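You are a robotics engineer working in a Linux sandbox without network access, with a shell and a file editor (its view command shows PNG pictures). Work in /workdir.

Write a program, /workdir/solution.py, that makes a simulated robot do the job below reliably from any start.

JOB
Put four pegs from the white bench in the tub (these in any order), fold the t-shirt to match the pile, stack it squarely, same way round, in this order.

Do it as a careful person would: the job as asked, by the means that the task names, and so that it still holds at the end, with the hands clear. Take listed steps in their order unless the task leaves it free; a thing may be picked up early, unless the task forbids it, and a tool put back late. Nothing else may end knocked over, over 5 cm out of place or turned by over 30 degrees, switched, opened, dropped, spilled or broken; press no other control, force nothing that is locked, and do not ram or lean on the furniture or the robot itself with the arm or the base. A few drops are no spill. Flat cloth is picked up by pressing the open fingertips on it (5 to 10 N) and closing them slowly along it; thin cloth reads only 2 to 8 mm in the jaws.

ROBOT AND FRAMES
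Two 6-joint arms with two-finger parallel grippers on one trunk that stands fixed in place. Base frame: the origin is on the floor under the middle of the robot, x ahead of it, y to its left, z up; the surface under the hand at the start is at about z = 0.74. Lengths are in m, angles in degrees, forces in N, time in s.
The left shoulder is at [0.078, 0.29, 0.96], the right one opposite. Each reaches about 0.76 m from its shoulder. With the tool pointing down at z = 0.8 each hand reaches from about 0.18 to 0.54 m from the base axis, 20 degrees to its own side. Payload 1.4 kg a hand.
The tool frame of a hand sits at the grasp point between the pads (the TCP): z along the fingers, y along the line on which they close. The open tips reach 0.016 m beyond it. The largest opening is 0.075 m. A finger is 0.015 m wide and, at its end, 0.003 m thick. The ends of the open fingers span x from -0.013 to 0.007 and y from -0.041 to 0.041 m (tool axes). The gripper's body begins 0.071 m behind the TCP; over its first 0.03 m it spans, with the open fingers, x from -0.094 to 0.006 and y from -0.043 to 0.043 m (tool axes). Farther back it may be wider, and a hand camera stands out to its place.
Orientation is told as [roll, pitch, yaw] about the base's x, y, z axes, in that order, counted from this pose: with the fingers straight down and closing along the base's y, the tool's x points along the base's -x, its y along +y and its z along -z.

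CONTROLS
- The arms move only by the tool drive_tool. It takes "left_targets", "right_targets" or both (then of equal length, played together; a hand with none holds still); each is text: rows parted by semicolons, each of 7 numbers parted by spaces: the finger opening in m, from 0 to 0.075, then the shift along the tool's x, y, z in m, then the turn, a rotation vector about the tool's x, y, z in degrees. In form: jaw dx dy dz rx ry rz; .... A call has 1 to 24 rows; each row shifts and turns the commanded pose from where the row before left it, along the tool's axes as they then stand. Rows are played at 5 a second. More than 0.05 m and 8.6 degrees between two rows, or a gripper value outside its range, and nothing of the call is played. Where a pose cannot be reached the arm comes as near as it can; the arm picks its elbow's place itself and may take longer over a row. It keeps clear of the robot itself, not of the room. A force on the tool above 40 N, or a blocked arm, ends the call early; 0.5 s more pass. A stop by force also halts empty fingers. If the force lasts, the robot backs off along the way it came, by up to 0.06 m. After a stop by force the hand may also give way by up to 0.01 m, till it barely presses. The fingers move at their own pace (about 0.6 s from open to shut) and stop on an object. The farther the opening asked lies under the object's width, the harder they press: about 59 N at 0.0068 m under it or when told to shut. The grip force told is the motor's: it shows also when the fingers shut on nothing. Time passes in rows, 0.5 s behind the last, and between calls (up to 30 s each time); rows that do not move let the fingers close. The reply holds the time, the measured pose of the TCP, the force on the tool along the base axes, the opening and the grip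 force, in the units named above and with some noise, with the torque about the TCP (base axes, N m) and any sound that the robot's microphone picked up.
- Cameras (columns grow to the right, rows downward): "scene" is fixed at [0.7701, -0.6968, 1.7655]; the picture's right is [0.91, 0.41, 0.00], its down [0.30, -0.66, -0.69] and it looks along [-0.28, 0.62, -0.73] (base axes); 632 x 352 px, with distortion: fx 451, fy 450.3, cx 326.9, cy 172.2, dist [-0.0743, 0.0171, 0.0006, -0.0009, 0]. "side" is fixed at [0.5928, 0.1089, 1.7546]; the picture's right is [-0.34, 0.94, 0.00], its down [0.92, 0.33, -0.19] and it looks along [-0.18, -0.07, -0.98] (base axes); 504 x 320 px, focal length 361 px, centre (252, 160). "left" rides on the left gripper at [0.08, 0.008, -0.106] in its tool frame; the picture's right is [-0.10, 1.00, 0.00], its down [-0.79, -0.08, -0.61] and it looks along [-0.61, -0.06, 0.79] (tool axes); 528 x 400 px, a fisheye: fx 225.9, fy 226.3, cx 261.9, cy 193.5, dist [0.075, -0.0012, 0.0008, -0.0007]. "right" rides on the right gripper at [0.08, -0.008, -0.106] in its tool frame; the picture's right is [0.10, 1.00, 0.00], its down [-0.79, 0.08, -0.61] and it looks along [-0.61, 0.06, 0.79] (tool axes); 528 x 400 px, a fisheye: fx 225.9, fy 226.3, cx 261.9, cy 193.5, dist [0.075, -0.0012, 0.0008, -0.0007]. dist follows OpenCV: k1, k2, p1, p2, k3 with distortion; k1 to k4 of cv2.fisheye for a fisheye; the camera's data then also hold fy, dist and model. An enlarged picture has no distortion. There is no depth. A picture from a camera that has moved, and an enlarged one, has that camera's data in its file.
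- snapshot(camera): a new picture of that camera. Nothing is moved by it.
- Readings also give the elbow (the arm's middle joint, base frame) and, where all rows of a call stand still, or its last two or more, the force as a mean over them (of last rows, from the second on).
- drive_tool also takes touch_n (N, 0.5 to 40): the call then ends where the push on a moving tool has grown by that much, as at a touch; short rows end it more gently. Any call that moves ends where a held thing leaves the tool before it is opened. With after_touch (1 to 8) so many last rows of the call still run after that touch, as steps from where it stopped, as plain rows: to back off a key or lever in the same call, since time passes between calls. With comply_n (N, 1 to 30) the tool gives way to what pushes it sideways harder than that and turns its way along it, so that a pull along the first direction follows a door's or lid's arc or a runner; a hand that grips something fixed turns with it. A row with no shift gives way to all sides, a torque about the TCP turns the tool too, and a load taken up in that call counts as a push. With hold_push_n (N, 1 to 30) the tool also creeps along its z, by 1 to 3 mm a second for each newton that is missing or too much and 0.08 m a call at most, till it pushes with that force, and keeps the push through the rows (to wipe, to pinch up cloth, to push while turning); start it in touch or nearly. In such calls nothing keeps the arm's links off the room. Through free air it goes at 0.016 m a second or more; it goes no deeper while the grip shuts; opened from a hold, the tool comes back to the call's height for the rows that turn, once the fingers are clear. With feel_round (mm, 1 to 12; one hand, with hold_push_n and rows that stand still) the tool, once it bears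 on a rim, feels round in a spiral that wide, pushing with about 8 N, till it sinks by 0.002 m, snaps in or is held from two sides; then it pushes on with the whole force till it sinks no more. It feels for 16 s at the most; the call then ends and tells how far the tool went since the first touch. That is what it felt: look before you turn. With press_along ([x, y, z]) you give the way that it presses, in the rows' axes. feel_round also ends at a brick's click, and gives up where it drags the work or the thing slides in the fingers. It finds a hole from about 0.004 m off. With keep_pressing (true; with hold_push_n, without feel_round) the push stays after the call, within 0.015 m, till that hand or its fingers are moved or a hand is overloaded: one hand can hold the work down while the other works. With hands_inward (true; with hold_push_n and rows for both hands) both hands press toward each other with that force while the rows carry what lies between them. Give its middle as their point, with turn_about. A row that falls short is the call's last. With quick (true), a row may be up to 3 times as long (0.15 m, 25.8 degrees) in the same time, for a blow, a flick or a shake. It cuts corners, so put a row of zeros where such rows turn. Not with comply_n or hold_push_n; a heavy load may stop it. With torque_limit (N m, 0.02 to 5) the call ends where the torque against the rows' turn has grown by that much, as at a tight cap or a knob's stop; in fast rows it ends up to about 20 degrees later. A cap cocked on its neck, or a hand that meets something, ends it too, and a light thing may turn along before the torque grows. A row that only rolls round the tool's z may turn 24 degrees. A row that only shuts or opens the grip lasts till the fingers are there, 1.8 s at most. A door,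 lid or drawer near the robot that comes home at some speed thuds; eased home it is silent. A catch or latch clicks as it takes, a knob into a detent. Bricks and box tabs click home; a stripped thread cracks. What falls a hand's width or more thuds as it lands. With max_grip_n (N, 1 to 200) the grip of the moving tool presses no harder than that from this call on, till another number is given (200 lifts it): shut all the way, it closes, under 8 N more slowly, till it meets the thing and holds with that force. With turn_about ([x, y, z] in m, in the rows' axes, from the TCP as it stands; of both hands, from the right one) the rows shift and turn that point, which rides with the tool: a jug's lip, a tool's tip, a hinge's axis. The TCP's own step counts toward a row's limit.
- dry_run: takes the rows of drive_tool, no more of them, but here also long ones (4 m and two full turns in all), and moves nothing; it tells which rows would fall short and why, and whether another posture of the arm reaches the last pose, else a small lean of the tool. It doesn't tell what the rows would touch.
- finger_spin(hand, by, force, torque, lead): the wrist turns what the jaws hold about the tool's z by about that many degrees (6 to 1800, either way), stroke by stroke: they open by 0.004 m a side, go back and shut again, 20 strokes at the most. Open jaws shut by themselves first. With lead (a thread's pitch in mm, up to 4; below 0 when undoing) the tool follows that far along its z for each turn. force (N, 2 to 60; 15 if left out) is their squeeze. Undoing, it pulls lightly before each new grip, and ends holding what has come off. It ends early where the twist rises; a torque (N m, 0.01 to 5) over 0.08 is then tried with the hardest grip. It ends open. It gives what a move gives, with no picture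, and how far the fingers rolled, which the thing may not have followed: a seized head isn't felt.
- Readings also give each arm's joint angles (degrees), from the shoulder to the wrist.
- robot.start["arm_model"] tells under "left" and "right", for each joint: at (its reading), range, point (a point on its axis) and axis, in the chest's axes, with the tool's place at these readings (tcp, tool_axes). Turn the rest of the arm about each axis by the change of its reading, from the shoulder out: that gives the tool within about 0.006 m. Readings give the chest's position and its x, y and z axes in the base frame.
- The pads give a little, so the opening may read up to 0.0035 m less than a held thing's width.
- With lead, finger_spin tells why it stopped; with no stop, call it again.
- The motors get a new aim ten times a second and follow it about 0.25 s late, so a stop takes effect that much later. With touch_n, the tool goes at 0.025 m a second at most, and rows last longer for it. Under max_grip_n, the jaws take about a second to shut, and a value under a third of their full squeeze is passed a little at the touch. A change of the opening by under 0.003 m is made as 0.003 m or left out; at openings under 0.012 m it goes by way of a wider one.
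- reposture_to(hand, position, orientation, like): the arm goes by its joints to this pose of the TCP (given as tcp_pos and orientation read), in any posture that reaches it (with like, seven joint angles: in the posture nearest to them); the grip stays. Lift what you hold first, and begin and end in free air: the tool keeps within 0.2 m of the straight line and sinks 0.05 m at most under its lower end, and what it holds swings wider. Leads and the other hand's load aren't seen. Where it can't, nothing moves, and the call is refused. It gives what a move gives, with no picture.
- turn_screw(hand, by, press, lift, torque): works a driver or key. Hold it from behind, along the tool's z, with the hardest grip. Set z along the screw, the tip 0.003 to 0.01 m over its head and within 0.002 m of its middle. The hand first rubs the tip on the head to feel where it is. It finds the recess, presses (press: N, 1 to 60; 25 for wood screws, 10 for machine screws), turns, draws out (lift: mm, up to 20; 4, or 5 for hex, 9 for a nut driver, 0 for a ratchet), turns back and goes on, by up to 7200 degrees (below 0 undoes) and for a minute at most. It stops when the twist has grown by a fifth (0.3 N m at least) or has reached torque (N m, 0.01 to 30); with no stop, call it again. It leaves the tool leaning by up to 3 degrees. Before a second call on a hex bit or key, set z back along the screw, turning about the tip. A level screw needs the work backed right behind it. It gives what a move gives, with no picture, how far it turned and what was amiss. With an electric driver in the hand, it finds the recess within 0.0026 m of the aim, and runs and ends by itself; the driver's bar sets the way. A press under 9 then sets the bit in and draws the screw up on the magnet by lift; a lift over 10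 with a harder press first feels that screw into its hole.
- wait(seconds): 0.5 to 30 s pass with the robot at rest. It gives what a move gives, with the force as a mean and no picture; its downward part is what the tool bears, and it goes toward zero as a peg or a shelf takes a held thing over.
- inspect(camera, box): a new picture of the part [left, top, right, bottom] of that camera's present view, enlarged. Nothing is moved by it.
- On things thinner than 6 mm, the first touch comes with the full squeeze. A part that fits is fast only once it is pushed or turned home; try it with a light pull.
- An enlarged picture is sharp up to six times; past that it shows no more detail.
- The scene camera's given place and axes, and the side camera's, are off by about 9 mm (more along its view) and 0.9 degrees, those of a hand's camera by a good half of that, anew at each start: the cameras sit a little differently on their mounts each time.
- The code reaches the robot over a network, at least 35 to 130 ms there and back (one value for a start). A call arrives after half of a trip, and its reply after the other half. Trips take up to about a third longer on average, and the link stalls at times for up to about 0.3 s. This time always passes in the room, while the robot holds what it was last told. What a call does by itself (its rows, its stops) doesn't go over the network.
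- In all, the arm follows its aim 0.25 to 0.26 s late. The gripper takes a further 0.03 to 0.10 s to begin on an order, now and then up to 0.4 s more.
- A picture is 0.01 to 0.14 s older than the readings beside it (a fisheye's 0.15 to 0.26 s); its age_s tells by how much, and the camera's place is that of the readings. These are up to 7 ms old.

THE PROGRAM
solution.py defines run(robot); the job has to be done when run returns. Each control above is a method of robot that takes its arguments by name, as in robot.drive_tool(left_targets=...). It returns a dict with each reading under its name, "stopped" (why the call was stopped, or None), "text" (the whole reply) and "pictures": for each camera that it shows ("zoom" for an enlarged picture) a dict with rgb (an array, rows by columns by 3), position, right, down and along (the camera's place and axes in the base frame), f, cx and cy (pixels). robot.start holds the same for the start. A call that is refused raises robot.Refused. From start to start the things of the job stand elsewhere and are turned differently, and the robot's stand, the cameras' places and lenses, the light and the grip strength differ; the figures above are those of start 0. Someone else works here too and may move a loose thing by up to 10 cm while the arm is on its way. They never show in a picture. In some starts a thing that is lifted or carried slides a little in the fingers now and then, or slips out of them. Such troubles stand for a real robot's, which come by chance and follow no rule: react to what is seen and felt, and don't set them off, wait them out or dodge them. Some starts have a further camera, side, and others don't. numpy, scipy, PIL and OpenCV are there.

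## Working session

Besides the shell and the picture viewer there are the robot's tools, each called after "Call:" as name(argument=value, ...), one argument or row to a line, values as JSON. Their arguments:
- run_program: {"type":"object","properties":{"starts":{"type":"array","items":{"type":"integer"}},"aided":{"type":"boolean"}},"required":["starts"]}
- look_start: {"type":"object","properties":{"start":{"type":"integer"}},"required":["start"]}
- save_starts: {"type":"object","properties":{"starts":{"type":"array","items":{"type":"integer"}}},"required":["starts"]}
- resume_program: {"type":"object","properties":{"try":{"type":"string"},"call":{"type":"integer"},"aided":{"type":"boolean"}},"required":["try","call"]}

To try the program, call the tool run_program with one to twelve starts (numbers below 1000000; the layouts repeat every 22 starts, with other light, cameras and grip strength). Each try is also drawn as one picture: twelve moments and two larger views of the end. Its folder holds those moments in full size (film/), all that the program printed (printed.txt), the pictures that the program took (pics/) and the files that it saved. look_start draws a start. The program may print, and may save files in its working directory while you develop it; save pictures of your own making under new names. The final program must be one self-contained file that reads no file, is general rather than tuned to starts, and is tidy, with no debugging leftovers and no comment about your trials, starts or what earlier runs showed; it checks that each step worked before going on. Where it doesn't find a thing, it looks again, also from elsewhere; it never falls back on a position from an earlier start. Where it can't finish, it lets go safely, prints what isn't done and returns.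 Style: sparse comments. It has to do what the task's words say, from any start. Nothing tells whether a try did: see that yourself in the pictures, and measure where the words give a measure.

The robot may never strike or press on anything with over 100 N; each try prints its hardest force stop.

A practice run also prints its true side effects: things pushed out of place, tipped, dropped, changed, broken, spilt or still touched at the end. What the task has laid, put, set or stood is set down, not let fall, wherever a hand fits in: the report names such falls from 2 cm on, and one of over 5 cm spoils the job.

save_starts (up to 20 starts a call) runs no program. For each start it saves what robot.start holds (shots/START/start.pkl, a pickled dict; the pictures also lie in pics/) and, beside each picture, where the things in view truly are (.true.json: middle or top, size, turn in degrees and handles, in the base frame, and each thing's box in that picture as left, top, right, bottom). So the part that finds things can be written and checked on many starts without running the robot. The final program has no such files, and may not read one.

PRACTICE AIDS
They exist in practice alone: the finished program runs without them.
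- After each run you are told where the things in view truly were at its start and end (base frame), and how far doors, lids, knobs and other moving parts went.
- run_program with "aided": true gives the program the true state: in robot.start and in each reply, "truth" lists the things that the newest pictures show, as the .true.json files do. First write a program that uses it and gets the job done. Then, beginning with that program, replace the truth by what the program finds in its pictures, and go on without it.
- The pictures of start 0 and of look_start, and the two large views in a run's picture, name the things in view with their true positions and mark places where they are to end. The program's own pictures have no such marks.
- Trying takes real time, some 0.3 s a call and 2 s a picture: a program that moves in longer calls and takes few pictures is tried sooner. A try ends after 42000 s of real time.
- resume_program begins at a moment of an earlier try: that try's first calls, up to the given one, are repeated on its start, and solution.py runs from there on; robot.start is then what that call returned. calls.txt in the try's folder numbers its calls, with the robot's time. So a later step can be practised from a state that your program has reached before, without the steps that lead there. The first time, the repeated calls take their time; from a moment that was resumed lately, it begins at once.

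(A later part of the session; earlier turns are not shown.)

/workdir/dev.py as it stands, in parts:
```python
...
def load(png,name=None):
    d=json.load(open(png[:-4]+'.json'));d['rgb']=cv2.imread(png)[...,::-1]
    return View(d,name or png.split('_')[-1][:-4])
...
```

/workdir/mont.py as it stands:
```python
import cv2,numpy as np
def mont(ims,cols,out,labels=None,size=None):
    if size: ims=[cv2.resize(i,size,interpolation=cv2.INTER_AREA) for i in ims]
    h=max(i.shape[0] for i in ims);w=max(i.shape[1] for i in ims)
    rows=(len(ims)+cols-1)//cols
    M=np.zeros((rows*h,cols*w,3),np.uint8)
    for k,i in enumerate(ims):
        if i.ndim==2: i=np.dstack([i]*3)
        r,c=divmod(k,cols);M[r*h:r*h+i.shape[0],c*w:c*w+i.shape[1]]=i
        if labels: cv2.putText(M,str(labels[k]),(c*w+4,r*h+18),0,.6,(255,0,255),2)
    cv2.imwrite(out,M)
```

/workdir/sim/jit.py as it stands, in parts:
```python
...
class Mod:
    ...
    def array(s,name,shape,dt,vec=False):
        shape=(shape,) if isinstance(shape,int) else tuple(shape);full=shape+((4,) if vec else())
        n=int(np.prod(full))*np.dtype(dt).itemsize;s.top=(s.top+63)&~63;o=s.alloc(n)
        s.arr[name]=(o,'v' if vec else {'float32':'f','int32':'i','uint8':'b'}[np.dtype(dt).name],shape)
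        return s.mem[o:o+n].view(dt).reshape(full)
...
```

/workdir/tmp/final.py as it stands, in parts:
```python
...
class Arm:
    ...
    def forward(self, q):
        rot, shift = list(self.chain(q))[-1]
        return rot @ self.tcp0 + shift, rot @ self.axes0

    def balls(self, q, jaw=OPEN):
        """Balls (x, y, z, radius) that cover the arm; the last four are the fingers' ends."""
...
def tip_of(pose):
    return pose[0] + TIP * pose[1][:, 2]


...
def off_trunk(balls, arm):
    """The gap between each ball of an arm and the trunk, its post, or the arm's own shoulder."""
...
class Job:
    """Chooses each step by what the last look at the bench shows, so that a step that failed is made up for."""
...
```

```bash
cd /workdir; cat src/a_kin.py; head -60 runs/029_start299/log.txt | cut -c1-220
```

```text
import contextlib
import itertools
from collections import Counter, namedtuple

import cv2
import numpy as np
from scipy import ndimage, optimize
from scipy.spatial import cKDTree
from scipy.spatial.transform import Rotation

HANDS = ("left", "right")
SIGN = {"left": 1.0, "right": -1.0}
OTHER = {"left": "right", "right": "left"}
UP = np.array([0.0, 0.0, 1.0])
DOWNWARD = np.diag([-1.0, 1.0, -1.0])
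BENCH = 0.74
OPEN = 0.075
TIP = 0.016
JOINTS = [0, 1, 3, 4, 5, 6]
STRAIGHT = 12.0
STIFFNESS = np.array([75.0, 75, 75, 14, 14, 14])
HAND_BALLS = np.array([[-0.044, 0, -0.168, 0.036], [-0.048, 0, -0.11, 0.043],
                       [0.038, 0, -0.11, 0.012], [0.092, 0, -0.118, 0.02]])
CAMERA_BALLS = (13, 14)
FINGER_BALLS = np.array([[-0.078, 0.013, -0.063, 0.021], [-0.014, 0.013, -0.064, 0.021],
                         [-0.009, 0.005, -0.026, 0.014], [-0.003, 0.001, 0.005, 0.011]])


class Failure(Exception):
    """A step could not be done."""


# ---------------------------------------------------------------- geometry

def unit(v):
    v = np.asarray(v, float)
    return v / (np.linalg.norm(v, axis=-1, keepdims=True) + 1e-12)


def norm(v):
    return np.linalg.norm(v, axis=-1)


def wrap(angle, period=360.0):
    return (angle + period / 2) % period - period / 2


def heading(v):
    v = np.asarray(v, float)
    return np.degrees(np.arctan2(v[..., 1], v[..., 0]))


def way(angle):
    return np.stack([np.cos(np.radians(angle)), np.sin(np.radians(angle))], -1)


def at(xy, z):
    xy = np.asarray(xy, float)
    return np.stack(np.broadcast_arrays(xy[..., 0], xy[..., 1], z), -1)


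def turn(vector):
    vector = np.array(vector, float)
    return Rotation.from_rotvec(vector.reshape(-1, 3), degrees=True).as_matrix().reshape(vector.shape + (3,))


def turn_of(matrix):
    return Rotation.from_matrix(matrix).as_rotvec(degrees=True)


def apply(matrix, vector):
    return (matrix @ vector[..., None])[..., 0]


def facing(yaw, lean=0.0, toward=None):
    """Tool axes: fingers down, turned by yaw, then with the tips leant toward a heading."""
    yaw, lean, toward = np.broadcast_arrays(yaw, lean, yaw if toward is None else toward)
    return turn(at(way(toward - 90), 0) * lean[..., None]) @ turn(UP * yaw[..., None]) @ DOWNWARD


class Frame:
    """A place and a heading on the bench; its own axes run ahead and to the left."""

    def __init__(self, origin, yaw):
        self.origin, self.yaw = np.array(origin[:2], float), float(wrap(yaw))
        self.axes = way([self.yaw, self.yaw + 90])

    def world(self, points):
        return np.asarray(points, float) @ self.axes + self.origin

    def local(self, points):
        return (np.asarray(points, float)[..., :2] - self.origin) @ self.axes.T


class Arm:
    """Kinematics of one arm, from the robot's arm model; all of it works on stacks of poses."""

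    def __init__(self, hand, model, chest):
        self.hand = hand
        self.q0 = np.array(model["at"], float)[JOINTS]
        self.range = np.array(model["range"], float)[JOINTS]
        self.point = np.array(model["point"], float)[JOINTS] + chest
        self.axis = unit(np.array(model["axis"], float)[JOINTS])
        self.tcp0 = np.array(model["tcp"], float) + chest
        self.axes0 = Rotation.from_matrix(np.array(model["tool_axes"], float).T).as_matrix()
        p, a = self.point, self.axis
        along = np.linalg.lstsq(np.c_[a[4], -a[5]], p[5] - p[4], rcond=None)[0][0]
        wrist = p[4] = p[4] + along * a[4]
        self.base = p[0][:2]
        self.offset = self.axes0.T @ (self.tcp0 - wrist)
        self.shoulder = np.array([norm(p[1][:2] - self.base), p[1][2]])
        self.links = [norm(p[2] - p[1]), norm(p[3] - p[2]), norm(wrist - p[3])]
        across = np.cross(UP, at(unit(wrist[:2] - self.base), 0))
        self.sense = np.sign([a[0][2], 1, 1, 1, a[4] @ np.cross(wrist - p[3], across), a[5] @ self.axes0[:, 2]])
        upper, fore, _ = self.links
        self.longest = np.sqrt(upper ** 2 + fore ** 2 + 2 * upper * fore * np.cos(np.radians(STRAIGHT)))
        self.zero = self.bias = np.zeros(6)
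        self.zero = self.q0 - self.solve(self.tcp0, self.axes0)[0]
        knee = p[2] + 0.035 * unit(p[3] - p[2]) + 0.04 * np.cross(unit(p[3] - p[2]), across)
        self.flesh = {1: np.c_[np.linspace(p[1], p[2], 5)[1:], [0.048, 0.048, 0.048, 0.058]],
                      2: np.c_[np.linspace(knee, p[3], 6), [0.084, 0.055, 0.044, 0.042, 0.046, 0.051]],
                      3: np.c_[[wrist + 0.068 * a[4] * self.sense[4]], [0.044]]}

    def chain(self, q):
        """The rotation and shift that each joint's link has made since the start."""
        rot, shift = np.eye(3), np.zeros(3)
        steps = turn(self.axis * (np.asarray(q) + self.bias - self.q0)[..., None])
        for point, step in zip(self.point, np.moveaxis(steps, -3, 0)):
            rot, shift = rot @ step, apply(rot, point - step @ point) + shift
            yield rot, shift

    def forward(self, q):
        rot, shift = list(self.chain(q))[-1]
        return rot @ self.tcp0 + shift, rot @ self.axes0

    def balls(self, q, jaw=OPEN):
        """Balls (x, y, z, radius) that cover the arm; the last four are the fingers' ends."""
        links = list(self.chain(q))
        finger = FINGER_BALLS + [0, jaw / 2, 0, 0]
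        hand = np.vstack([HAND_BALLS, np.stack([finger, finger * [1, -1, 1, 1]], 1).reshape(-1, 4)])
        parts = {**self.flesh, 5: np.c_[self.tcp0 + hand[:, :3] @ self.axes0.T, hand[:, 3]]}
        centres = np.concatenate([part[:, :3] @ np.swapaxes(links[i][0], -1, -2) + links[i][1][..., None, :]
                                  for i, part in parts.items()], -2)
        radii = np.concatenate([part[:, 3:] for part in parts.values()])
        return np.concatenate([centres, radii + 0 * centres[..., :1]], -1)

    def solve(self, pos, axes):
        """Joint readings for a pose, and the room (degrees) that each joint has left."""
        wrist = pos - axes @ self.offset
        flat = wrist[..., :2] - self.base
        radius = norm(flat) + 1e-9
        c, s = flat[..., 0] / radius, flat[..., 1] / radius
        x, z = ((c * v[..., 0] + s * v[..., 1], c * v[..., 1] - s * v[..., 0], v[..., 2])
                for v in (axes[..., 0], axes[..., 2]))
        pitch, side = np.arctan2(z[0], -z[2]), np.arcsin(np.clip(z[1], -1, 1))
        cp, sp = np.sin(pitch), np.cos(pitch)
        roll = np.arctan2(x[0] * z[1] * cp + x[1] * (z[2] * sp - z[0] * cp) - x[2] * z[1] * sp,
                          x[0] * sp + x[2] * cp)
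        upper, fore, last = self.links
        r, h = radius - last * cp - self.shoulder[0], wrist[..., 2] + last * sp - self.shoulder[1]
        cos_bend = (r * r + h * h - upper ** 2 - fore ** 2) / (2 * upper * fore)
        bend = np.arccos(np.clip(cos_bend, -1, np.cos(np.radians(STRAIGHT - 2))))
        first = -np.arctan2(h, r) - np.arctan2(fore * np.sin(bend), upper + fore * np.cos(bend))
        raw = np.degrees(np.stack([np.arctan2(s, c), first, bend, np.pi / 2 - pitch - first - bend, side, roll], -1))
        middle = self.range.mean(1)
        q = middle + wrap(self.zero + self.sense * raw - self.bias - middle)
        room = np.minimum(q - self.range[:, 0], self.range[:, 1] - q)
        room[..., 2] = np.minimum(2 + 500 * (self.longest - np.hypot(r, h)), self.range[2, 1] - q[..., 2])
        return q, room

    def outreach(self, q):
        """How far the wrist is ahead of the axis of the first joint."""
        pitches = np.cumsum(np.radians(q + self.bias - self.zero)[..., 1:4], -1)
        return self.shoulder[0] + np.cos(pitches) @ self.links

    def pressing(self, q):
        """By how much the joints' aims must lead them for the fingertips to press down with one newton."""
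        pos, axes = self.forward(q)
        levers = [np.cross(rot @ axis, pos + TIP * axes[:, 2] - rot @ point - shift)[2]
                  for axis, point, (rot, shift) in zip(self.axis, self.point, self.chain(q))]
        return np.degrees(-np.array(levers) / STIFFNESS)

    def bearing(self, xy):
        return heading(np.asarray(xy)[..., :2] - self.base)
[0 0s 0] variant {'limit': 12500}
[0 0s 0] STEP Bench.get_bearings loose
[5 2s 7] seen [['tub', array([0.488, 0.265]), 15], ['pile', array([ 0.448, -0.52 ]), -25]] 0.8151
[5 2s 7] pegs [[array([0.18 , 0.217]), 76], [array([ 0.219, -0.08 ]), 126], [array([0.443, 0.094]), 31]]
[34 38s 72] seen [['tub', array([0.488, 0.266]), 15], ['pile', array([ 0.448, -0.52 ]), -24]] 0.8235
[34 38s 74] bias [array([-0.148,  0.38 ,  0.503, -1.266,  0.352,  1.433]), array([-0.209,  0.816, -0.609,  0.217, -0.979,  0.009])]
[34 38s 74] edge [ 0.149 -0.003] -1.0 68
[34 38s 74] seen [['tub', array([0.479, 0.258]), 15], ['pile', array([ 0.44 , -0.525]), -23]] 0.875
[38 38s 79] seen [['tub', array([0.48 , 0.258]), 15], ['pile', array([ 0.442, -0.525]), -23]] 0.8725
[38 38s 79] pegs [[array([0.172, 0.21 ]), 77], [array([ 0.215, -0.085]), 130], [array([0.693, 0.365]), 66], [array([0.433, 0.086]), 31]]
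[38 38s 79] STEP Pegs.store_one loose
[40 43s 83] peg left [ 0.215 -0.085] [array([ 0.004, -0.007])]
[42 44s 85] peg left [ 0.215 -0.085] [array([ 0.004, -0.007])]
[43 48s 89] gripped 0.462 [ 0.22  -0.092  0.746] 0.015 [ 0.6 -2.3  0.2]
[45 51s 94] tub moved? 0.0
[46 53s 97] lowered [0.478 0.274 0.756] [0.002 0.002 0.002] 0.015 [0.5 0.3 0.4]
[52 58s 106] seen [['tub', array([0.48 , 0.257]), 15], ['pile', array([ 0.44 , -0.525]), -23]] 0.8684
[52 58s 106] pegs [[array([0.172, 0.21 ]), 77], [array([0.433, 0.085]), 29]]
[52 58s 106] STEP Pegs.store_one loose
[52 58s 106] FAIL a peg is out of reach
[56 58s 110] seen [['tub', array([0.481, 0.258]), 16], ['pile', array([ 0.442, -0.525]), -23]] 0.8657
[56 58s 110] pegs [[array([0.172, 0.21 ]), 77], [array([0.433, 0.085]), 29]]
[56 58s 110] STEP Pegs.store_one loose
[58 62s 114] peg left [0.433 0.085] [array([-0.004, -0.005])]
[59 66s 118] gripped 0.0119 [0.431 0.081 0.745] 0.014 [ 1.7 -0.6  0.8]
[61 68s 122] tub moved? 0.0
[62 70s 125] lowered [0.487 0.244 0.757] [0.002 0.001 0.003] 0.014 [ 1.4 -0.4  0.5]
[68 75s 133] seen [['tub', array([0.48 , 0.257]), 16], ['pile', array([ 0.44 , -0.525]), -23]] 0.8668
[68 75s 133] pegs [[array([0.173, 0.209]), 81], [array([0.694, 0.364]), 56]]
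[68 75s 133] STEP Pegs.store_one loose
[68 75s 134] FAIL a peg is out of reach
[72 75s 137] seen [['tub', array([0.48 , 0.257]), 15], ['pile', array([ 0.44 , -0.525]), -23]] 0.8713
[72 75s 137] pegs [[array([0.172, 0.21 ]), 77], [array([0.692, 0.366]), 63]]
[72 75s 137] STEP Pegs.store_one loose
[74 80s 141] peg left [0.692 0.366] []
[75 84s 145] gripped 4.5466 [0.694 0.367 0.744] 0.0134 [ 6.8 -0.7 -0.8]
[77 88s 152] lowered [0.451 0.099 0.748] [ 0.001 -0.001  0.002] 0.0134 [-2.3  1.3  1.4]
[83 93s 160] seen [['tub', array([0.481, 0.258]), 16], ['pile', array([ 0.44 , -0.525]), -23]] 0.8739
[83 93s 160] pegs [[array([0.172, 0.21 ]), 74], [array([0.446, 0.104]), 27]]
[83 93s 160] STEP Pegs.store_one loose
[85 97s 164] peg left [0.172 0.21 ] [array([-0.   ,  0.002])]
[85 97s 164] hook [0.172 0.212] 0.004 0.0723 [-0.69   0.042 -0.723]
[86 101s 168]   > left hand out of reach, approached as far as the arm can: row 15 (row 15: the arm would meet the robot's body; short by 0.008 m and 0.0 degrees)
[86 101s 168] cut [['left', array([ 19.59 ,  42.548, 126.34 ,  53.726,  78.83 , -59.281]), array([-0.148,  0.38 ,  0.503, -1.266,  0.352,  1.433]), 17, [[1.3, 26.0, 117.6, 65.4, 71.7, 37.2], [3.5, 28.0, 116.4, 67.0, 73.5
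[86 101s 168] FAIL a movement was stopped (out of reach)
[93 106s 177] seen [['tub', array([0.481, 0.258]), 16], ['pile', array([ 0.44 , -0.525]), -23]] 0.8734
[93 106s 177] pegs [[array([0.169, 0.206]), 79], [array([0.445, 0.103]), 27]]
[93 106s 177] STEP Pegs.store_one loose
[95 110s 180] peg left [0.445 0.103] [array([0.008, 0.003])]
[97 111s 182] peg left [0.445 0.103] [array([0.008, 0.003])]
[98 115s 186] gripped 0.0087 [0.454 0.103 0.746] 0.0142 [ 1.5 -0.3  0.7]
[100 118s 190] tub moved? 0.0
[101 120s 193] lowered [0.478 0.273 0.77 ] [0.001 0.001 0.003] 0.0142 [ 2.1 -0.3 -0.2]
[107 124s 200] seen [['tub', array([0.48 , 0.257]), 16], ['pile', array([ 0.44 , -0.525]), -23]] 0.8694
[107 124s 200] pegs [[array([0.169, 0.206]), 79]]
[107 124s 200] STEP Pegs.store_one loose
[107 124s 200] FAIL a peg is out of reach
[111 124s 204] seen [['tub', array([0.48 , 0.257]), 16], ['pile', array([ 0.44 , -0.525]), -23]] 0.8726
[111 124s 204] pegs [[array([0.169, 0.206]), 79]]
[111 124s 204] STEP Pegs.store_one loose
```

```bash
cd /workdir; cat tmp/hk.py; echo ------; cat tmp/ed.py; echo -----; cat build.sh final.sh; sed -n 290,332p src/c_body.py; grep -h -i "would meet\|near the" runs/02[4-9]*/log.txt | cut -c1-200 | sort | uniq -c | head -30
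```

```text
exec(open('/workdir/dev.py').read())
import time
np.set_printoptions(precision=3,suppress=True,linewidth=200)
log=print;_S={};V={}
class R: start=dict(pickle.load(open('runs/026_start123/rec.pkl','rb'))[0],pictures={})
Move.play=lambda s,**k:print('   rows',len(s.rows['left']))
J=Job(R);B=J.bench;B.tub=Frame((.48,.38),0)
for h in HANDS: J.body.aim[h]=PARK
for h,p,y in(('left',(.176,.206),77),('left',(.17,.1),90),('left',(.17,.29),100),('left',(.18,.2),10),('right',(.216,-.087),128),('right',(.18,-.2),60),('left',(.2,.206),50),('left',(.22,.206),77),('left',(.24,.206),77),('left',(.72,.2),77)):
    peg=Frame(p,y);t=time.time();a=J.pegs.transfer(h,peg);b=J.pegs.transfer(h,peg,np.array([.45,.12]));print(h,p,y,a and a.cost,b and(b.cost,b.poses[h][2][1][:,2]))
    try: J.pegs.hook(h,peg)
    except Failure as e: print(e)
    print('   t',round(time.time()-t,1))
------
def sub(f,a,b,n=1):
    p='/workdir/'+(f if '/' in f else 'src/'+f+'.py');s=open(p).read();assert s.count(a)>=1,(f,a[:70]);assert n!=1 or s.count(a)==1,('many',f,a[:70]);open(p,'w').write(s.replace(a,b))
def cut(f,a,b,new):
    p='/workdir/'+(f if '/' in f else 'src/'+f+'.py');s=open(p).read();i=s.index(a);j=s.index(b,i) if b else len(s);open(p,'w').write(s[:i]+new+s[j:])
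-----
#!/bin/bash
# usage: build.sh main.py
cd /workdir; : > solution.py
for f in src/[a-y]_*.py "$@"; do cat $f >> solution.py; printf '\n\n' >> solution.py; done
python3 -m py_compile solution.py; date
#!/bin/bash
cd /workdir; for f in src/[a-y]_*.py; do cat $f; printf '\n\n'; done | grep -v '#DEV$' | sed -e :a -e '/^\n*$/{$d;N;ba' -e '}' > ${1:-solution.py}
python3 -m py_compile ${1:-solution.py}; wc -l ${1:-solution.py}; date
        done = np.r_[0, np.cumsum(effort + 1e-9)]
        shares = np.linspace(0, 1, max(int(done[-1] + 0.97), 1) + 1)[1:]
        marks = np.interp(shares * done[-1], done, np.arange(len(done)))
        legs = np.minimum(marks.astype(int), len(effort) - 1)
        return self.add({h: [Row(pos[h][k] + part * (pos[h][k + 1] - pos[h][k]), axes[h][k] @ turn(part * spins[h][k]),
                                 first[h].jaw + share * opening[h], first[h].press)
                             for k, part, share in zip(legs, marks - legs, shares)] for h in paths})

    def take(self, plan, first, last=None, speed=0.25, jaw=None):
        """Follows a plan from one of its stations to another."""
        last = first if last is None else last
        return self.follow({h: p[first:last + 1 or None] for h, p in plan.poses.items()}, speed, jaw)

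    def grip(self, hands, jaw, rows=1):
        """Works the fingers over so many rows; the slight jiggle keeps these rows short."""
        shares = np.linspace(0, 1, rows + 1)[1:]
        return self.add({h: [Row(pos + UP * 2e-4 * (k % 2 - 0.5), axes, was + (jaw - was) * share, press)
                             for k, share in enumerate(shares)] for h in hands for pos, axes, was, press in [self.last(h)]})

    def press(self, hands, force, rows=1):
        """Changes the force with which the fingertips bear on what is under them."""
        return self.add({h: [self.last(h)._replace(press=press) for press in np.linspace(self.last(h).press, force, rows + 1)[1:]]
                         for h in hands})

    def pause(self, rows):
        return self.add({h: [self.last(h)] * rows for h in self.moving})

    def swing(self, goals, jaws=()):
        """Takes the hands by their joints to these joint angles, bending round what is in the way."""
        body, share = self.body, np.linspace(0, 1, 21)[:, None]
        first = {h: body.arm[h].solve(*self.last(h)[:2])[0] for h in HANDS}
        jaws = {h: jaws[h] if h in jaws else self.last(h).jaw for h in HANDS}
        goals = {h: q for h, q in goals.items() if abs(q - first[h]).max() > 0.3 or jaws[h] != self.last(h).jaw}
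        if not goals:
            return self
        dice, best = np.random.default_rng(0), (-np.inf, None)
        for sizes in (np.zeros(5), np.linspace(4, 20, 25), np.linspace(15, 45, 50)):
            ways, stagger = dict(first), np.resize([0, 0.25, -0.25, 0.5, -0.5], (len(sizes), 1, 1)) * (len(goals) - 1)
            for h, goal in goals.items():
                done = np.clip((share - np.maximum(SIGN[h] * stagger, 0)) / (1 - abs(stagger)), 0, 1)
                bulge = dice.normal([-0.2, -0.5, 0, -0.2, 0, 0], [0.6, 0.4, 0.6, 0.6, 0.4, 0.4], (len(sizes), 1, 6))
                ways[h] = first[h] + (goal - first[h]) * done + bulge * sizes[:, None, None] * np.sin(np.pi * done)
                ways[h] = np.clip(ways[h], body.arm[h].range[:, 0] + [1, 1, 8, 1, 1, 1], body.arm[h].range[:, 1] - 1)
      1 [104 132s 243]   > left hand out of reach, approached as far as the arm can: row 9 (row 9: the arm would meet the robot's body; short by 0.005 m and 1.0 degrees)
      1 [105 133s 482]   > stopped in row 8 (left hand): the arm was blocked (arm near the robot's body); the commanded pose is now the measured one
      1 [105 133s 482] FAIL a movement was stopped (stopped in row 8 (left hand): the arm was blocked (arm near the robot's body); the commanded pose is now the measured one)
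      1 [111 138s 499]   > stopped in row 8 (left hand): the arm was blocked (arm near the robot's body); the commanded pose is now the measured one
      1 [111 138s 499] FAIL a movement was stopped (stopped in row 8 (left hand): the arm was blocked (arm near the robot's body); the commanded pose is now the measured one)
      1 [113 142s 706]   > left hand out of reach, approached as far as the arm can: row 6 (row 6: the arm would meet the robot's body; short by 0.013 m and 0.0 degrees)
      1 [114 168s 2427]   > left hand out of reach, approached as far as the arm can: row 10 (row 10: the arm would meet the robot's body; short by 0.005 m and 1.0 degrees)
      1 [117 142s 519]   > stopped in row 7 (left hand): the arm was blocked (arm near the robot's body); the commanded pose is now the measured one
      1 [117 142s 519] FAIL a movement was stopped (stopped in row 7 (left hand): the arm was blocked (arm near the robot's body); the commanded pose is now the measured one)
      1 [123 147s 537]   > stopped in row 8 (left hand): the arm was blocked (arm near the robot's body); the commanded pose is now the measured one
      1 [123 147s 537] FAIL a movement was stopped (stopped in row 8 (left hand): the arm was blocked (arm near the robot's body); the commanded pose is now the measured one)
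      1 [123 153s 756]   > left hand out of reach, approached as far as the arm can: row 7 (row 7: the arm would meet the robot's body; short by 0.004 m and 5.0 degrees)
      1 [129 152s 556]   > stopped in row 8 (left hand): the arm was blocked (arm near the robot's body); the commanded pose is now the measured one
      1 [129 152s 556] FAIL a movement was stopped (stopped in row 8 (left hand): the arm was blocked (arm near the robot's body); the commanded pose is now the measured one)
      1 [132 166s 811]   > right hand out of reach, approached as far as the arm can: row 12 (row 12: the arm would meet the robot's body; short by 0.01 m and 1.0 degrees)
      1 [133 168s 819]   > right hand out of reach, approached as far as the arm can: row 6 (row 6: the arm would meet the robot's body; short by 0.024 m and 0.0 degrees)
      1 [135 157s 576]   > stopped in row 8 (left hand): the arm was blocked (arm near the robot's body); the commanded pose is now the measured one
      1 [135 157s 576] FAIL a movement was stopped (stopped in row 8 (left hand): the arm was blocked (arm near the robot's body); the commanded pose is now the measured one)
      1 [140 176s 851]   > right hand out of reach, approached as far as the arm can: row 10 (row 10: the arm would meet the robot's body; short by 0.013 m and 2.0 degrees)
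      1 [141 162s 595]   > stopped in row 7 (left hand): the arm was blocked (arm near the robot's body); the commanded pose is now the measured one
      1 [141 162s 595] FAIL a movement was stopped (stopped in row 7 (left hand): the arm was blocked (arm near the robot's body); the commanded pose is now the measured one)
      1 [147 167s 612]   > stopped in row 7 (left hand): the arm was blocked (arm near the robot's body); the commanded pose is now the measured one
      1 [147 167s 612] FAIL a movement was stopped (stopped in row 7 (left hand): the arm was blocked (arm near the robot's body); the commanded pose is now the measured one)
      1 [148 185s 887]   > right hand out of reach, approached as far as the arm can: row 10 (row 10: the arm would meet the robot's body; short by 0.014 m and 2.0 degrees)
      1 [153 172s 630]   > stopped in row 8 (left hand): the arm was blocked (arm near the robot's body); the commanded pose is now the measured one
      1 [153 172s 630] FAIL a movement was stopped (stopped in row 8 (left hand): the arm was blocked (arm near the robot's body); the commanded pose is now the measured one)
      1 [156 194s 924]   > right hand out of reach, approached as far as the arm can: row 10 (row 10: the arm would meet the robot's body; short by 0.017 m and 2.0 degrees)
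      1 [159 177s 646]   > stopped in row 8 (left hand): the arm was blocked (arm near the robot's body); the commanded pose is now the measured one
      1 [159 177s 646] FAIL a movement was stopped (stopped in row 8 (left hand): the arm was blocked (arm near the robot's body); the commanded pose is now the measured one)
      1 [164 203s 965]   > right hand out of reach, approached as far as the arm can: row 10 (row 10: the arm would meet the robot's body; short by 0.016 m and 2.0 degrees)
```

```bash
cd /workdir; cat src/j_stack.py src/k_job.py
```

```text
# ---------------------------------------------------------------- stacking

TOWING = (0.1, 0.008, 0.008)
TOW_INSETS = (0.035, 0.042, 0.049, 0.056)
# How far the cloth yields before the packet follows: in a long tow, and in a short tug.
TOW_SLACK = 0.014
TUG_SLACK = 0.004
# How far behind the gripped spot the point lies about which a dragged packet turns.
DRAWBAR = 0.16
PACKET_HALF = np.array([0.121, 0.107])
PACKET_HEIGHT = 0.015
REFOLD_UNTIL = 1250
AROUND = way(np.arange(0, 360, 10))


def trailed(packet, grip, pull):
    """Where a packet gets to when the gripped spot is drawn straight on by so much."""
    askew = np.tan(np.radians(packet.yaw + heading(grip) - heading(pull)) / 2) * np.exp(-norm(pull) / DRAWBAR)
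    yaw = heading(pull) + 2 * np.degrees(np.arctan(askew)) - heading(grip)
    return Frame(Frame(packet.world(grip) + pull, yaw).world(-grip), yaw)


def towpath(packet, pile, grip, sweep):
    """Places for the gripped spot, and how far the packet has turned at each; it follows like a trailer."""
    headings = way(np.array([packet.yaw, pile.yaw]) + heading(grip))
    first, last = np.array([packet.world(grip), pile.world(grip + TOW_SLACK * unit(grip))]) - DRAWBAR * headings
    lead, trail = norm(last - first) * np.array([[0.25 + 0.5 * sweep], [0.2 + 0.12 * sweep]]) * headings
    knots, share = [first, first + lead, last - trail, last], np.linspace(0, 1, 200)[:, None]
    axle = sum(weight * share ** k * (1 - share) ** (3 - k) * knots[k] for k, weight in enumerate((1, 3, 3, 1)))
    ahead = unit(np.gradient(axle, axis=0, edge_order=2))
    track = axle + DRAWBAR * ahead
    done = np.r_[0, np.cumsum(norm(np.diff(track, axis=0)))]
    marks = np.searchsorted(done, np.linspace(0, done[-1] - 1e-6, 15))
    return track[marks], wrap(heading(ahead[marks]) - heading(ahead[0]))


def mounts_at(packet, pile, grip, track, turns):
    """Where along the pile's side the free corner of the fold comes up onto it; too near its end, it hooks the pile."""
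    x, y = np.array([pile.local(Frame(place, packet.yaw + turned).world(PILE_HALF * [-1, 1] - grip))
                     for place, turned in zip(track, turns)]).T
    return np.interp(-PILE_HALF[1], np.maximum.accumulate(-y), x)


def misalignment(packet, pile):
    """How far the packet's corners are from where they would be if it lay squarely on the pile."""
    return abs(pile.local(packet.world(corners_of(PILE_HALF))) - corners_of(PILE_HALF)).max()


def extents(points):
    return (points @ AROUND.T).max(0)


def nudged(frame, shift, spin, misfit):
    """Shifts and turns a frame, by about so much, to make a misfit small."""
    def moved(x):
        return Frame(frame.world(x[:2] * shift), frame.yaw + x[2] * spin)

    return moved(optimize.least_squares(lambda x: np.r_[x, misfit(moved(x))], np.zeros(3)).x)


def roughness(sight, frame, z):
    """How sharply creased the cloth looks between the print, at this frame, and the collar."""
    pixels = sight.project(at(frame.world(Grid((0.06, -0.07), (0.116, 0.06), 0.002).xy), z)).astype(np.float32)
    shade = cv2.GaussianBlur(cv2.remap(sight.colour[1].copy(), pixels, None, cv2.INTER_LINEAR), (0, 0), 1.2)
    return np.percentile(np.hypot(*np.gradient(np.log(shade + 0.01)))[3:-3, 3:-3], 90)


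class Stack:
    """Tows the packet by a corner of its fold up onto the pile; it never hangs, so it stays folded."""

    def __init__(self, shirt):
        self.shirt, self.bench, self.body = shirt, shirt.bench, shirt.body
        self.packet = self.half = self.emblem = self.corners = self.bare_pile = None
        self.misses = self.pulls = self.lifts = self.refolds = 0
        self.neat = self.square = self.done = False

    def work(self):
        """Looks at the packet and draws it on, until it lies squarely on the pile."""
        may_refold = self.body.now["time_s"] < REFOLD_UNTIL
        if not self.pulls:
            self.size_up()
            if self.emblem and (self.neat and self.misses < 4 or not may_refold):
                return self.pull(self.tows())
            return self.start_over()
        overhang, smooth = self.locate()
        off = max(misalignment(self.packet, self.bench.pile), overhang + 0.002)
        self.square = smooth and off < 0.029
        if smooth and self.pulls + self.misses < 6 and off > min(0.019 + 0.003 * (self.pulls + self.misses), 0.029):
            if ways := [*self.tows(), *self.tugs()]:
                return self.pull(ways)
        self.done = self.square or not may_refold or self.lifts > 4
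        return None if self.done else self.take_off()

    def start_over(self):
        log("start over")  #DEV
        self.shirt.stage, self.bench.pile_covered, self.neat = "loose", False, False
        self.misses, self.pulls, self.refolds = 0, 0, self.refolds + 1

    def from_above(self, xy, rim, top):
        """The right hand's view from straight above a place, the cloth whose rim is that high, and the prints on its top."""
        sight, grid = self.bench.look_down("right", at(xy, top)), Grid(xy - 0.3, xy + 0.3, 0.002)
        self.bench.sights.append(sight)  #DEV
        blobs = grid.blobs(morph(footprint([sight], "garment", grid, [rim]) > 0.5, cv2.MORPH_OPEN, 2), 0.015)
        if not blobs:
            raise Failure("there is no cloth where it was seen before")
        cloth = min(blobs, key=lambda blob: norm(grid.xy[blob].mean(0) - xy))
        prints = [Frame(sight.ground(sight.project(at(mark.frame.origin, MARK_HEIGHT["print"])), top), mark.frame.yaw - 90)
                  for mark in sight.marks(["print"])]
        hull = filled(cloth, convex=True)
        for mark in prints:
            cloth |= hull & grid.within(mark, (0.07, 0.11))
        return sight, Shape(grid, hull), grid.outline(filled(morph(cloth, cv2.MORPH_CLOSE, 10))).points, prints

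    def size_up(self):
        """Measures the pile and the packet, and whether the packet is neat, face up and of the pile's size."""
        bench = self.bench
        _, shape, outline, _ = self.from_above(bench.pile.origin, PILE_TOP - 0.011, PILE_TOP)
        box = squared(shape, bench.pile.yaw)
        log("pile", bench.pile.origin, bench.pile.yaw, box.frame.origin, box.frame.yaw, box.half)  #DEV
        if abs(box.half - PILE_HALF).max() < 0.015 and box.excess < 0.015:
            bench.pile, self.bare_pile = box.frame, (box.frame, box.frame.local(outline))
        else:
            self.bare_pile = bench.pile, corners_of(PILE_HALF - 0.008)
        guess = squared(Shape(bench.grid, bench.shirt), 90).frame
        sight, shape, _, prints = self.from_above(guess.origin, BENCH + 0.008, BENCH + PACKET_HEIGHT)
        box = squared(shape, guess.yaw)
        mark = next((mark for mark in prints if beyond(mark.origin - PRINT_PLACE * box.frame.axes[0], box.frame, 0.06) < 0), None)
        log("packet", box.frame.origin, box.frame.yaw, box.half, box.excess, box.fill, [(box.frame.local(m.origin), wrap(m.yaw - box.frame.yaw, 180)) for m in prints])  #DEV
        draw(box.frame.world(corners_of(box.half)), "packet", self.bench)  #DEV
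        self.emblem, self.neat = None, False
        if mark:
            # A collar that lies turned back opens out on the way, and the packet is then longer by this much.
            extra = max(box.frame.local(mark.origin)[0] - PRINT_PLACE + PILE_HALF[0] - box.half[0], 0)
            self.packet, self.half = Frame(box.frame.world([extra / 2, 0]), box.frame.yaw), box.half + [extra / 2, 0]
            self.emblem = Frame(self.packet.local(mark.origin), np.clip(wrap(mark.yaw - box.frame.yaw, 180), -5, 2))
            self.corners = self.packet.local([shape.corner_near(corner) for corner in box.frame.world(corners_of(box.half)[[2, 1]])])
            flaws = [*abs(self.half - PACKET_HALF) / 0.01, box.excess / 0.016, (1 - box.fill) / 0.08, abs(self.emblem.origin[1]) / 0.03]
            self.neat = max(flaws) < 1 + 0.08 * self.refolds
            log("flaws", self.half, np.array(flaws), roughness(sight, Frame(mark.origin, box.frame.yaw), BENCH + PACKET_HEIGHT))  #DEV

    def locate(self):
        """Finds the packet by its print; tells how far any cloth overhangs the pile, and whether the top lies smooth."""
        bench = self.bench
        share = np.interp(norm(self.packet.origin - bench.pile.origin), [0.1, 0.22], [1, 0])
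        floor = BENCH + share * (PILE_TOP - BENCH)
        sight, _, outline, prints = self.from_above((bench.pile if share == 1 else self.packet).origin, floor, floor + PACKET_HEIGHT)
        if not prints:
            draw(self.packet.world(corners_of(PILE_HALF)), "lies", self.bench)  #DEV
            return np.inf, False
        mark = min(prints, key=lambda mark: norm(self.packet.local(mark.origin) - self.emblem.origin))
        mark = Frame(mark.origin, self.packet.yaw + wrap(mark.yaw - self.emblem.yaw - self.packet.yaw, 180))
        self.packet = Frame(mark.world(-self.emblem.origin), mark.yaw)
        if share == 1:
            self.overlay(extents(outline))
        log("lies", len(prints), bench.pile.local(self.packet.origin), wrap(self.packet.yaw - bench.pile.yaw), wrap(mark.yaw - bench.pile.yaw), "off", misalignment(self.packet, bench.pile), bench.pile.local(outline).min(0), bench.pile.local(outline).max(0), "pile moved", self.bare_pile[0].local(bench.pile.origin), wrap(bench.pile.yaw - self.bare_pile[0].yaw), "rough", roughness(sight, mark, floor + PACKET_HEIGHT))  #DEV
        draw(self.packet.world(corners_of(self.half)), "lies", self.bench)  #DEV
        return beyond(outline, bench.pile, PILE_HALF).max(), roughness(sight, mark, floor + PACKET_HEIGHT) < 0.072

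    def overlay(self, seen):
        """Shifts the pile until it lies within the cloth seen, and the packet until the two together make that up."""
        pile, rim = self.bare_pile
        self.bench.pile = nudged(pile, 0.006, 1.8, lambda frame: np.maximum(extents(frame.world(rim)) - seen - 0.002, 0) / 0.002)
        under, core = extents(self.bench.pile.world(rim)), corners_of(self.half - 0.02)
        self.packet = nudged(self.packet, 0.003, 2, lambda frame: (np.maximum(under, extents(frame.world(core)) + 0.02) - seen) / 0.012)

    def grip(self, corner, least):
        """A spot inside a corner of the fold, and how far inside, where the finger will not bear on the pile's edge."""
        for inset in TOW_INSETS[min(least + self.misses, 3):]:
            spot = corner - inset * unit(np.sign(corner))
            if abs(beyond(self.packet.world(spot), self.bench.pile, PILE_HALF)) > 0.026:
                break
        return spot, inset

    def floor(self, place):
        return BENCH if distance_to(place, self.bench.pile, PILE_HALF) > 0.005 else PILE_TOP + 0.003

    def tows(self):
        """Ways to bring the packet onto the pile from afar; it swings out wider where it would otherwise hook the pile."""
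        pile, packet, (grip, inset) = self.bench.pile, self.packet, self.grip(self.corners[0], 0)
        if norm(packet.origin - pile.origin) < 0.11:
            return []
        paths = {sweep: towpath(packet, pile, grip, sweep) for sweep in np.arange(-0.4, 1.01, 0.1)}
        risks = {sweep: abs(sweep - 0.2) + 30 * max(-0.08 - mounts_at(packet, pile, grip, *path), 0) * (sweep > 0.15)
                 + 3 * (sweep < 0.15) for sweep, path in paths.items()}
        log("tows", sorted(risks, key=risks.get)[:4])  #DEV
        return [(grip, inset, *paths[sweep]) for sweep in sorted(risks, key=risks.get)]

    def tugs(self):
        """Straight pulls outward at either corner of the fold that square the packet up, the better one first."""
        pile, packet, options = self.bench.pile, self.packet, []
        for grip, inset in (self.grip(corner, 1) for corner in self.corners):
            pulls = way(packet.yaw + heading(grip) + np.arange(-60, 61, 15)) * np.geomspace(0.004, 0.12, 24)[:, None, None]
            pull = min(pulls.reshape(-1, 2), key=lambda pull: misalignment(trailed(packet, grip, pull), pile))
            end, start = trailed(packet, grip, pull), packet.world(grip)
            if misalignment(end, pile) < misalignment(packet, pile) - 0.005 and beyond(start, pile, PILE_HALF) < -0.016:
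                track = np.linspace(start, start + pull + TUG_SLACK * unit(pull), 3)
                options.append((misalignment(end, pile), grip, inset, track, np.linspace(0, wrap(end.yaw - packet.yaw), 3)))
        log("tugs", [(o[0], o[1], o[2], self.packet.local(o[3][-1]) - o[1]) for o in options])  #DEV
        return [option[1:] for option in sorted(options, key=lambda option: option[0])]

    def pull(self, ways):
        """Draws the packet along the first of these ways that the right hand can follow."""
        pile = self.bench.pile
        self.misses += 1
        for grip, inset, track, turns in ways:
            pinch = Pinch(track[0], self.packet.yaw + heading(np.sign(grip)))
            heights = np.interp(distance_to(track[:-1], pile, PILE_HALF), [0.05, 0.12], [PILE_TOP + 0.028, BENCH + 0.018])
            course = leaving(at(track, np.r_[heights, PILE_TOP + 0.015])[:, None], 0.015 * way(pinch.outward + turns[-1]))
            hold = Hold(self.body, [pinch], course, ["right"], np.r_[turns, turns[-1], turns[-1]], LEVEL, TOWING,
                        self.floor(track[0]), inset)
            log("tow", hold.plan and hold.plan.cost, grip, pile.local(track[[0, -1]]).tolist(), turns[-1], hold.plan and wrap(yaw_of(hold.plan.poses["right"][-3]) - hold.twist[0]))  #DEV
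            if hold.plan:
                draw(self.packet.world(corners_of(PILE_HALF))); draw(np.array(course)[:, 0], "tow", self.bench)  #DEV
                hold.pinch(TWO_LAYERS)
                self.misses, self.pulls, self.square, self.bench.pile_covered = 0, self.pulls + 1, False, True
                arrived = hold.lift().take(hold.plan, 0, -3, speed=0.18 if len(track) > 3 else 0.06).attempt()
                reached = np.argmin(norm(track - hold.tips()[0, :2]))
                yaw = self.packet.yaw + turns[reached]
                self.packet = Frame(Frame(track[reached], yaw).world(-grip), yaw)
                if not arrived:
                    raise Failure("the pull at the folded shirt was cut short")
                return hold.release(Move(self.body), hold.plan)
        raise Failure("the right hand cannot draw the shirt squarely onto the pile")

    def take_off(self):
        """Lifts a shirt that does not lie right off the pile, to be folded again."""
        grip = self.packet.world(self.corners[1] * (0.6 - 0.22 * (self.lifts % 3)))
        self.lifts += 1
        course = leaving([at([grip], BENCH + 0.3), at([(0.45, -0.05)], BENCH + 0.25), at([(0.42, 0.1)], BENCH + 0.03)])
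        hold = easiest(Hold(self.body, [Pinch(grip, self.body.arm["right"].bearing(grip) + spin)], course, ["right"],
                            floor=self.floor(grip), inset=0.042) for spin in (70, 90, 110))
        draw([grip], "take off", self.bench)  #DEV
        hold.pinch()
        self.start_over()
        hold.release(hold.lift().take(hold.plan, 0, -3, speed=0.25), hold.plan)
# ---------------------------------------------------------------- the job

PEGS = 4
SPREAD_UNTIL = 1500


class Job:
    """Chooses each step by what the last look at the bench shows, so that a step that failed is made up for."""

    def __init__(self, robot):
        self.body = Body(robot)
        self.bench = Bench(self.body)
        self.pegs, self.shirt = Pegs(self.bench), Shirt(self.bench)
        self.stack = Stack(self.shirt)
        self.tries, self.trouble = Counter(), "it did not come out right"

    def work(self):
        """The steps that are due, in their order, each with how often it may be taken."""
        bench, pegs, shirt = self.bench, self.pegs, self.shirt
        if not bench.eyes.errors:
            yield bench.get_bearings, 2
        if not (bench.tub and bench.pile) or bench.shirt is None and not bench.pile_covered:
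            yield bench.search, 4
        if bench.tub and (pegs.stored < PEGS or not self.tries[shirt.work]):
            if bench.find_pegs():
                yield pegs.store_one, 18
            elif pegs.stored < PEGS:
                yield bench.search, 1
        if pegs.stored < PEGS and bench.pegs:
            return
        if bench.pile and (bench.shirt is not None or bench.pile_covered) and not self.stack.done:
            if bench.tub and pegs.tub_in_the_way():
                yield pegs.set_tub_aside, 5
            if not in_time(self): return  #DEV
            if shirt.stage == "packet":
                yield self.stack.work, 40
            elif shirt.stage != "loose" or self.body.now["time_s"] < SPREAD_UNTIL:
                yield shirt.work, 90

    def tidying(self):
        if not self.pegs.tub_is_home():
            yield (self.pegs.return_tub, 6) if self.bench.tub else (self.bench.search, 5)

    def attempt(self, step):
        try:
            step()
        except Exception as trouble:
            log("FAIL", trouble if isinstance(trouble, Failure) else traceback.format_exc())  #DEV
            self.trouble = trouble
            with contextlib.suppress(Failure):
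                self.body.let_go()

    def carry_out(self, steps):
        while step := next((step for step, limit in steps() if self.tries[step] < limit), None):
            self.tries[step] += 1
            log("STEP", step.__qualname__, self.shirt.stage); checkpoint(self)  #DEV
            self.attempt(step)
            if step != self.bench.search:
                self.attempt(self.bench.survey)

    def undone(self):
        if self.bench.pegs or self.pegs.stored < PEGS:
            yield "only %d pegs are known to be in the tub" % min(self.pegs.stored, PEGS - len(self.bench.pegs))
        if not self.stack.neat:
            yield "the t-shirt is not neatly folded"
        if not self.stack.square:
            yield "the t-shirt does not lie squarely on the pile"
        if not self.pegs.tub_is_home():
            yield "the tub is not back in its place"


def run(robot):
    robot = Spy(robot)  #DEV
    job = Job(robot)
    prepare(job)  #DEV
    job.carry_out(job.work)
    job.carry_out(job.tidying)
    job.body.park()
    undone = "; ".join(job.undone())
    finish(job, undone)  #DEV
    print("Not done: %s. Last trouble: %s." % (undone, job.trouble) if undone else "The job is done.")
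```

```bash
cd /workdir; export OPENBLAS_NUM_THREADS=1; cat dev.py; cat > tmp/hk2.py <<'E'
exec(open('/workdir/dev.py').read())
np.set_printoptions(precision=3,suppress=True,linewidth=200)
log=print;_S={};V={}
class R: start=dict(pickle.load(open('runs/029_start299/rec.pkl','rb'))[0],pictures={})
J=Job(R);b=J.body
m=b.model['left'];a=b.arm['left']
print(a.range, a.base)
for q in ([19.59,42.548,126.34,53.726,78.83,-59.281],[18.7,42.3,126.9,53.8,79.3,-59.9],[20.4, 42.5, 126.9, 53.4, 78.1, -58.6],[22.2, 42.6, 126.9, 53.0, 77.0, -57.3],[25.6, 42.9, 126.7, 52.2, 74.7, -54.7]):
    q=np.array(q)
    for bias in (np.zeros(6),np.array([-0.148,0.38,0.503,-1.266,0.352,1.433])):
        a.bias=bias
        B=a.balls(q,.004);g=off_trunk(B,a)
        k=np.argsort(g)[:4]
        print(q,tip_of(a.forward(q)),[(int(i),round(g[i],3),B[i].round(3).tolist()) for i in k])
print(a.forward(q)[1])
print(np.c_[np.arange(len(B)),B])
E
python3 - < tmp/hk2.py; grep -n "would meet\|hook\|near the" runs/028_start35/log.txt runs/027_start233/log.txt | cut -c1-250; grep -n "cut " runs/028_start35/log.txt | cut -c1-1200
```

```text
import glob,pickle,json,sys,os
for _f in sorted(glob.glob('/workdir/src/[a-y]_*.py')): exec(compile(open(_f).read(),_f,'exec'))
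from mont import mont
np.set_printoptions(precision=4,suppress=True,linewidth=170)
def start(s): return pickle.load(open(f'/workdir/shots/{s}/start.pkl','rb'))
def truth(s):
    T={}
    for f in glob.glob(f'/workdir/shots/{s}/pics/*.true.json'):
        for t in json.load(open(f))['things']:
            t.pop('box',None); T[json.dumps(t)]=t
    return list(T.values())
def load(png,name=None):
    d=json.load(open(png[:-4]+'.json'));d['rgb']=cv2.imread(png)[...,::-1]
    return View(d,name or png.split('_')[-1][:-4])
def ortho(v,x0=-.1,x1=1.1,y0=-1,y1=.7,res=.004,z=.74):
    X,Y=np.meshgrid(np.arange(x1,x0,-res),np.arange(y1,y0,-res),indexing='ij')
    p=v.project(np.dstack([X,Y,X*0+z])).astype(np.float32)
    return cv2.remap(v.rgb,p[...,0],p[...,1],cv2.INTER_LINEAR)[...,::-1].copy()
[[-148.  173.]
 [ -88.  118.]
 [   2.  175.]
 [ -88.   88.]
 [   2.  178.]
 [-118.  118.]] [0.06 0.3 ]
[ 19.59   42.548 126.34   53.726  78.83  -59.281] [0.166 0.264 0.749] [(18, np.float64(0.026), [0.213, 0.243, 0.814, 0.021]), (20, np.float64(0.031), [0.192, 0.252, 0.782, 0.014]), (16, np.float64(0.04), [0.224, 0.182, 0.799, 0.021]), (19, np.float64(0.044), [0.202, 0.256, 0.773, 0.014])]
[ 19.59   42.548 126.34   53.726  78.83  -59.281] [0.165 0.265 0.746] [(18, np.float64(0.025), [0.212, 0.244, 0.811, 0.021]), (20, np.float64(0.033), [0.19, 0.253, 0.779, 0.014]), (16, np.float64(0.041), [0.224, 0.183, 0.795, 0.021]), (19, np.float64(0.046), [0.2, 0.257, 0.77, 0.014])]
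[ 18.7  42.3 126.9  53.8  79.3 -59.9] [0.164 0.268 0.751] [(18, np.float64(0.024), [0.212, 0.248, 0.815, 0.021]), (20, np.float64(0.029), [0.19, 0.256, 0.783, 0.014]), (16, np.float64(0.038), [0.223, 0.186, 0.8, 0.021]), (19, np.float64(0.042), [0.2, 0.26, 0.774, 0.014])]
[ 18.7  42.3 126.9  53.8  79.3 -59.9] [0.163 0.27  0.747] [(18, np.float64(0.023), [0.21, 0.248, 0.812, 0.021]), (20, np.float64(0.032), [0.189, 0.257, 0.78, 0.014]), (16, np.float64(0.04), [0.222, 0.188, 0.795, 0.021]), (19, np.float64(0.044), [0.199, 0.262, 0.771, 0.014])]
[ 20.4  42.5 126.9  53.4  78.1 -58.6] [0.162 0.261 0.75 ] [(18, np.float64(0.022), [0.21, 0.24, 0.814, 0.021]), (20, np.float64(0.029), [0.188, 0.249, 0.782, 0.014]), (16, np.float64(0.036), [0.22, 0.179, 0.799, 0.021]), (19, np.float64(0.042), [0.198, 0.253, 0.773, 0.014])]
[ 20.4  42.5 126.9  53.4  78.1 -58.6] [0.161 0.263 0.746] [(18, np.float64(0.021), [0.208, 0.241, 0.811, 0.021]), (20, np.float64(0.031), [0.186, 0.25, 0.779, 0.014]), (16, np.float64(0.038), [0.22, 0.181, 0.794, 0.021]), (19, np.float64(0.044), [0.196, 0.254, 0.77, 0.014])]
[ 22.2  42.6 126.9  53.   77.  -57.3] [0.159 0.254 0.749] [(18, np.float64(0.02), [0.207, 0.233, 0.813, 0.021]), (20, np.float64(0.029), [0.185, 0.242, 0.782, 0.014]), (16, np.float64(0.034), [0.218, 0.172, 0.798, 0.021]), (19, np.float64(0.041), [0.195, 0.246, 0.772, 0.014])]
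[ 22.2  42.6 126.9  53.   77.  -57.3] [0.158 0.256 0.746] [(18, np.float64(0.019), [0.205, 0.234, 0.81, 0.021]), (20, np.float64(0.031), [0.184, 0.243, 0.778, 0.014]), (16, np.float64(0.036), [0.217, 0.173, 0.794, 0.021]), (19, np.float64(0.043), [0.194, 0.247, 0.769, 0.014])]
[ 25.6  42.9 126.7  52.2  74.7 -54.7] [0.155 0.24  0.747] [(18, np.float64(0.015), [0.202, 0.219, 0.811, 0.021]), (20, np.float64(0.028), [0.18, 0.227, 0.78, 0.014]), (16, np.float64(0.031), [0.213, 0.158, 0.796, 0.021]), (12, np.float64(0.041), [0.251, 0.189, 0.827, 0.043])]
[ 25.6  42.9 126.7  52.2  74.7 -54.7] [0.153 0.241 0.744] [(18, np.float64(0.015), [0.201, 0.22, 0.808, 0.021]), (20, np.float64(0.031), [0.179, 0.229, 0.776, 0.014]), (16, np.float64(0.033), [0.213, 0.159, 0.792, 0.021]), (12, np.float64(0.039), [0.249, 0.19, 0.823, 0.043])]
[[-0.196  0.699 -0.688]
 [ 0.951  0.307  0.042]
 [ 0.24  -0.646 -0.725]]
[[ 0.     0.119  0.272  1.008  0.048]
 [ 1.     0.16   0.252  1.056  0.048]
 [ 2.     0.201  0.233  1.104  0.048]
 [ 3.     0.242  0.213  1.152  0.058]
 [ 4.     0.287  0.192  1.136  0.084]
 [ 5.     0.296  0.188  1.093  0.055]
 [ 6.     0.305  0.183  1.05   0.044]
 [ 7.     0.314  0.179  1.007  0.042]
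 [ 8.     0.323  0.175  0.964  0.046]
 [ 9.     0.332  0.171  0.921  0.051]
 [10.     0.333  0.17   0.82   0.044]
 [11.     0.289  0.192  0.866  0.036]
 [12.     0.249  0.19   0.823  0.043]
 [13.     0.233  0.272  0.844  0.012]
 [14.     0.228  0.323  0.863  0.02 ]
 [15.     0.234  0.168  0.772  0.021]
 [16.     0.213  0.159  0.792  0.021]
 [17.     0.222  0.229  0.789  0.021]
 [18.     0.201  0.22   0.808  0.021]
 [19.     0.189  0.233  0.767  0.014]
 [20.     0.179  0.229  0.776  0.014]
 [21.     0.164  0.239  0.749  0.011]
 [22.     0.159  0.237  0.753  0.011]]
runs/028_start35/log.txt:13:[41 46s 75]   > left hand out of reach, approached as far as the arm can: row 9 (row 9: the arm would meet the robot's body; short by 0.004 m and 0.0 degrees)
14:[41 46s 75] cut [['left', array([ -6.087,  32.91 , 140.45 ,  35.926,  72.325,  48.935]), array([-0.039, -0.088,  0.378, -1.113,  0.639,  0.937]), 15, [[-2.4, 24.5, 119.3, 64.5, 70.9, 51.1], [-4.2, 24.6, 119.3, 64.9, 71.6, 50.3], [-4.8, 24.6, 119.3, 65.1, 71.8, 50.0], [-5.2, 24.9, 126.3, 57.9, 72.0, 49.6], [-5.7, 26.2, 132.8, 50.4, 72.2, 49.1], [-6.3, 28.6, 138.6, 42.3, 72.4, 48.5], [-6.4, 30.4, 139.4, 39.8, 72.5, 48.4], [-6.5, 32.2, 140.1, 37.2, 72.5, 48.4], [-6.6, 34.1, 140.8, 34.7, 72.6, 48.3], [-6.6, 34.1, 140.8, 34.7, 72.6, 48.3], [-6.6, 34.1, 140.8, 34.7, 72.6, 48.3], [-6.6, 34.2, 140.8, 34.7, 72.6, 48.3], [-6.6, 34.1, 140.8, 34.7, 72.6, 48.3], [-6.6, 34.2, 140.8, 34.7, 72.6, 48.3], [-6.6, 34.1, 140.8, 34.7, 72.6, 48.3]]]]
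```

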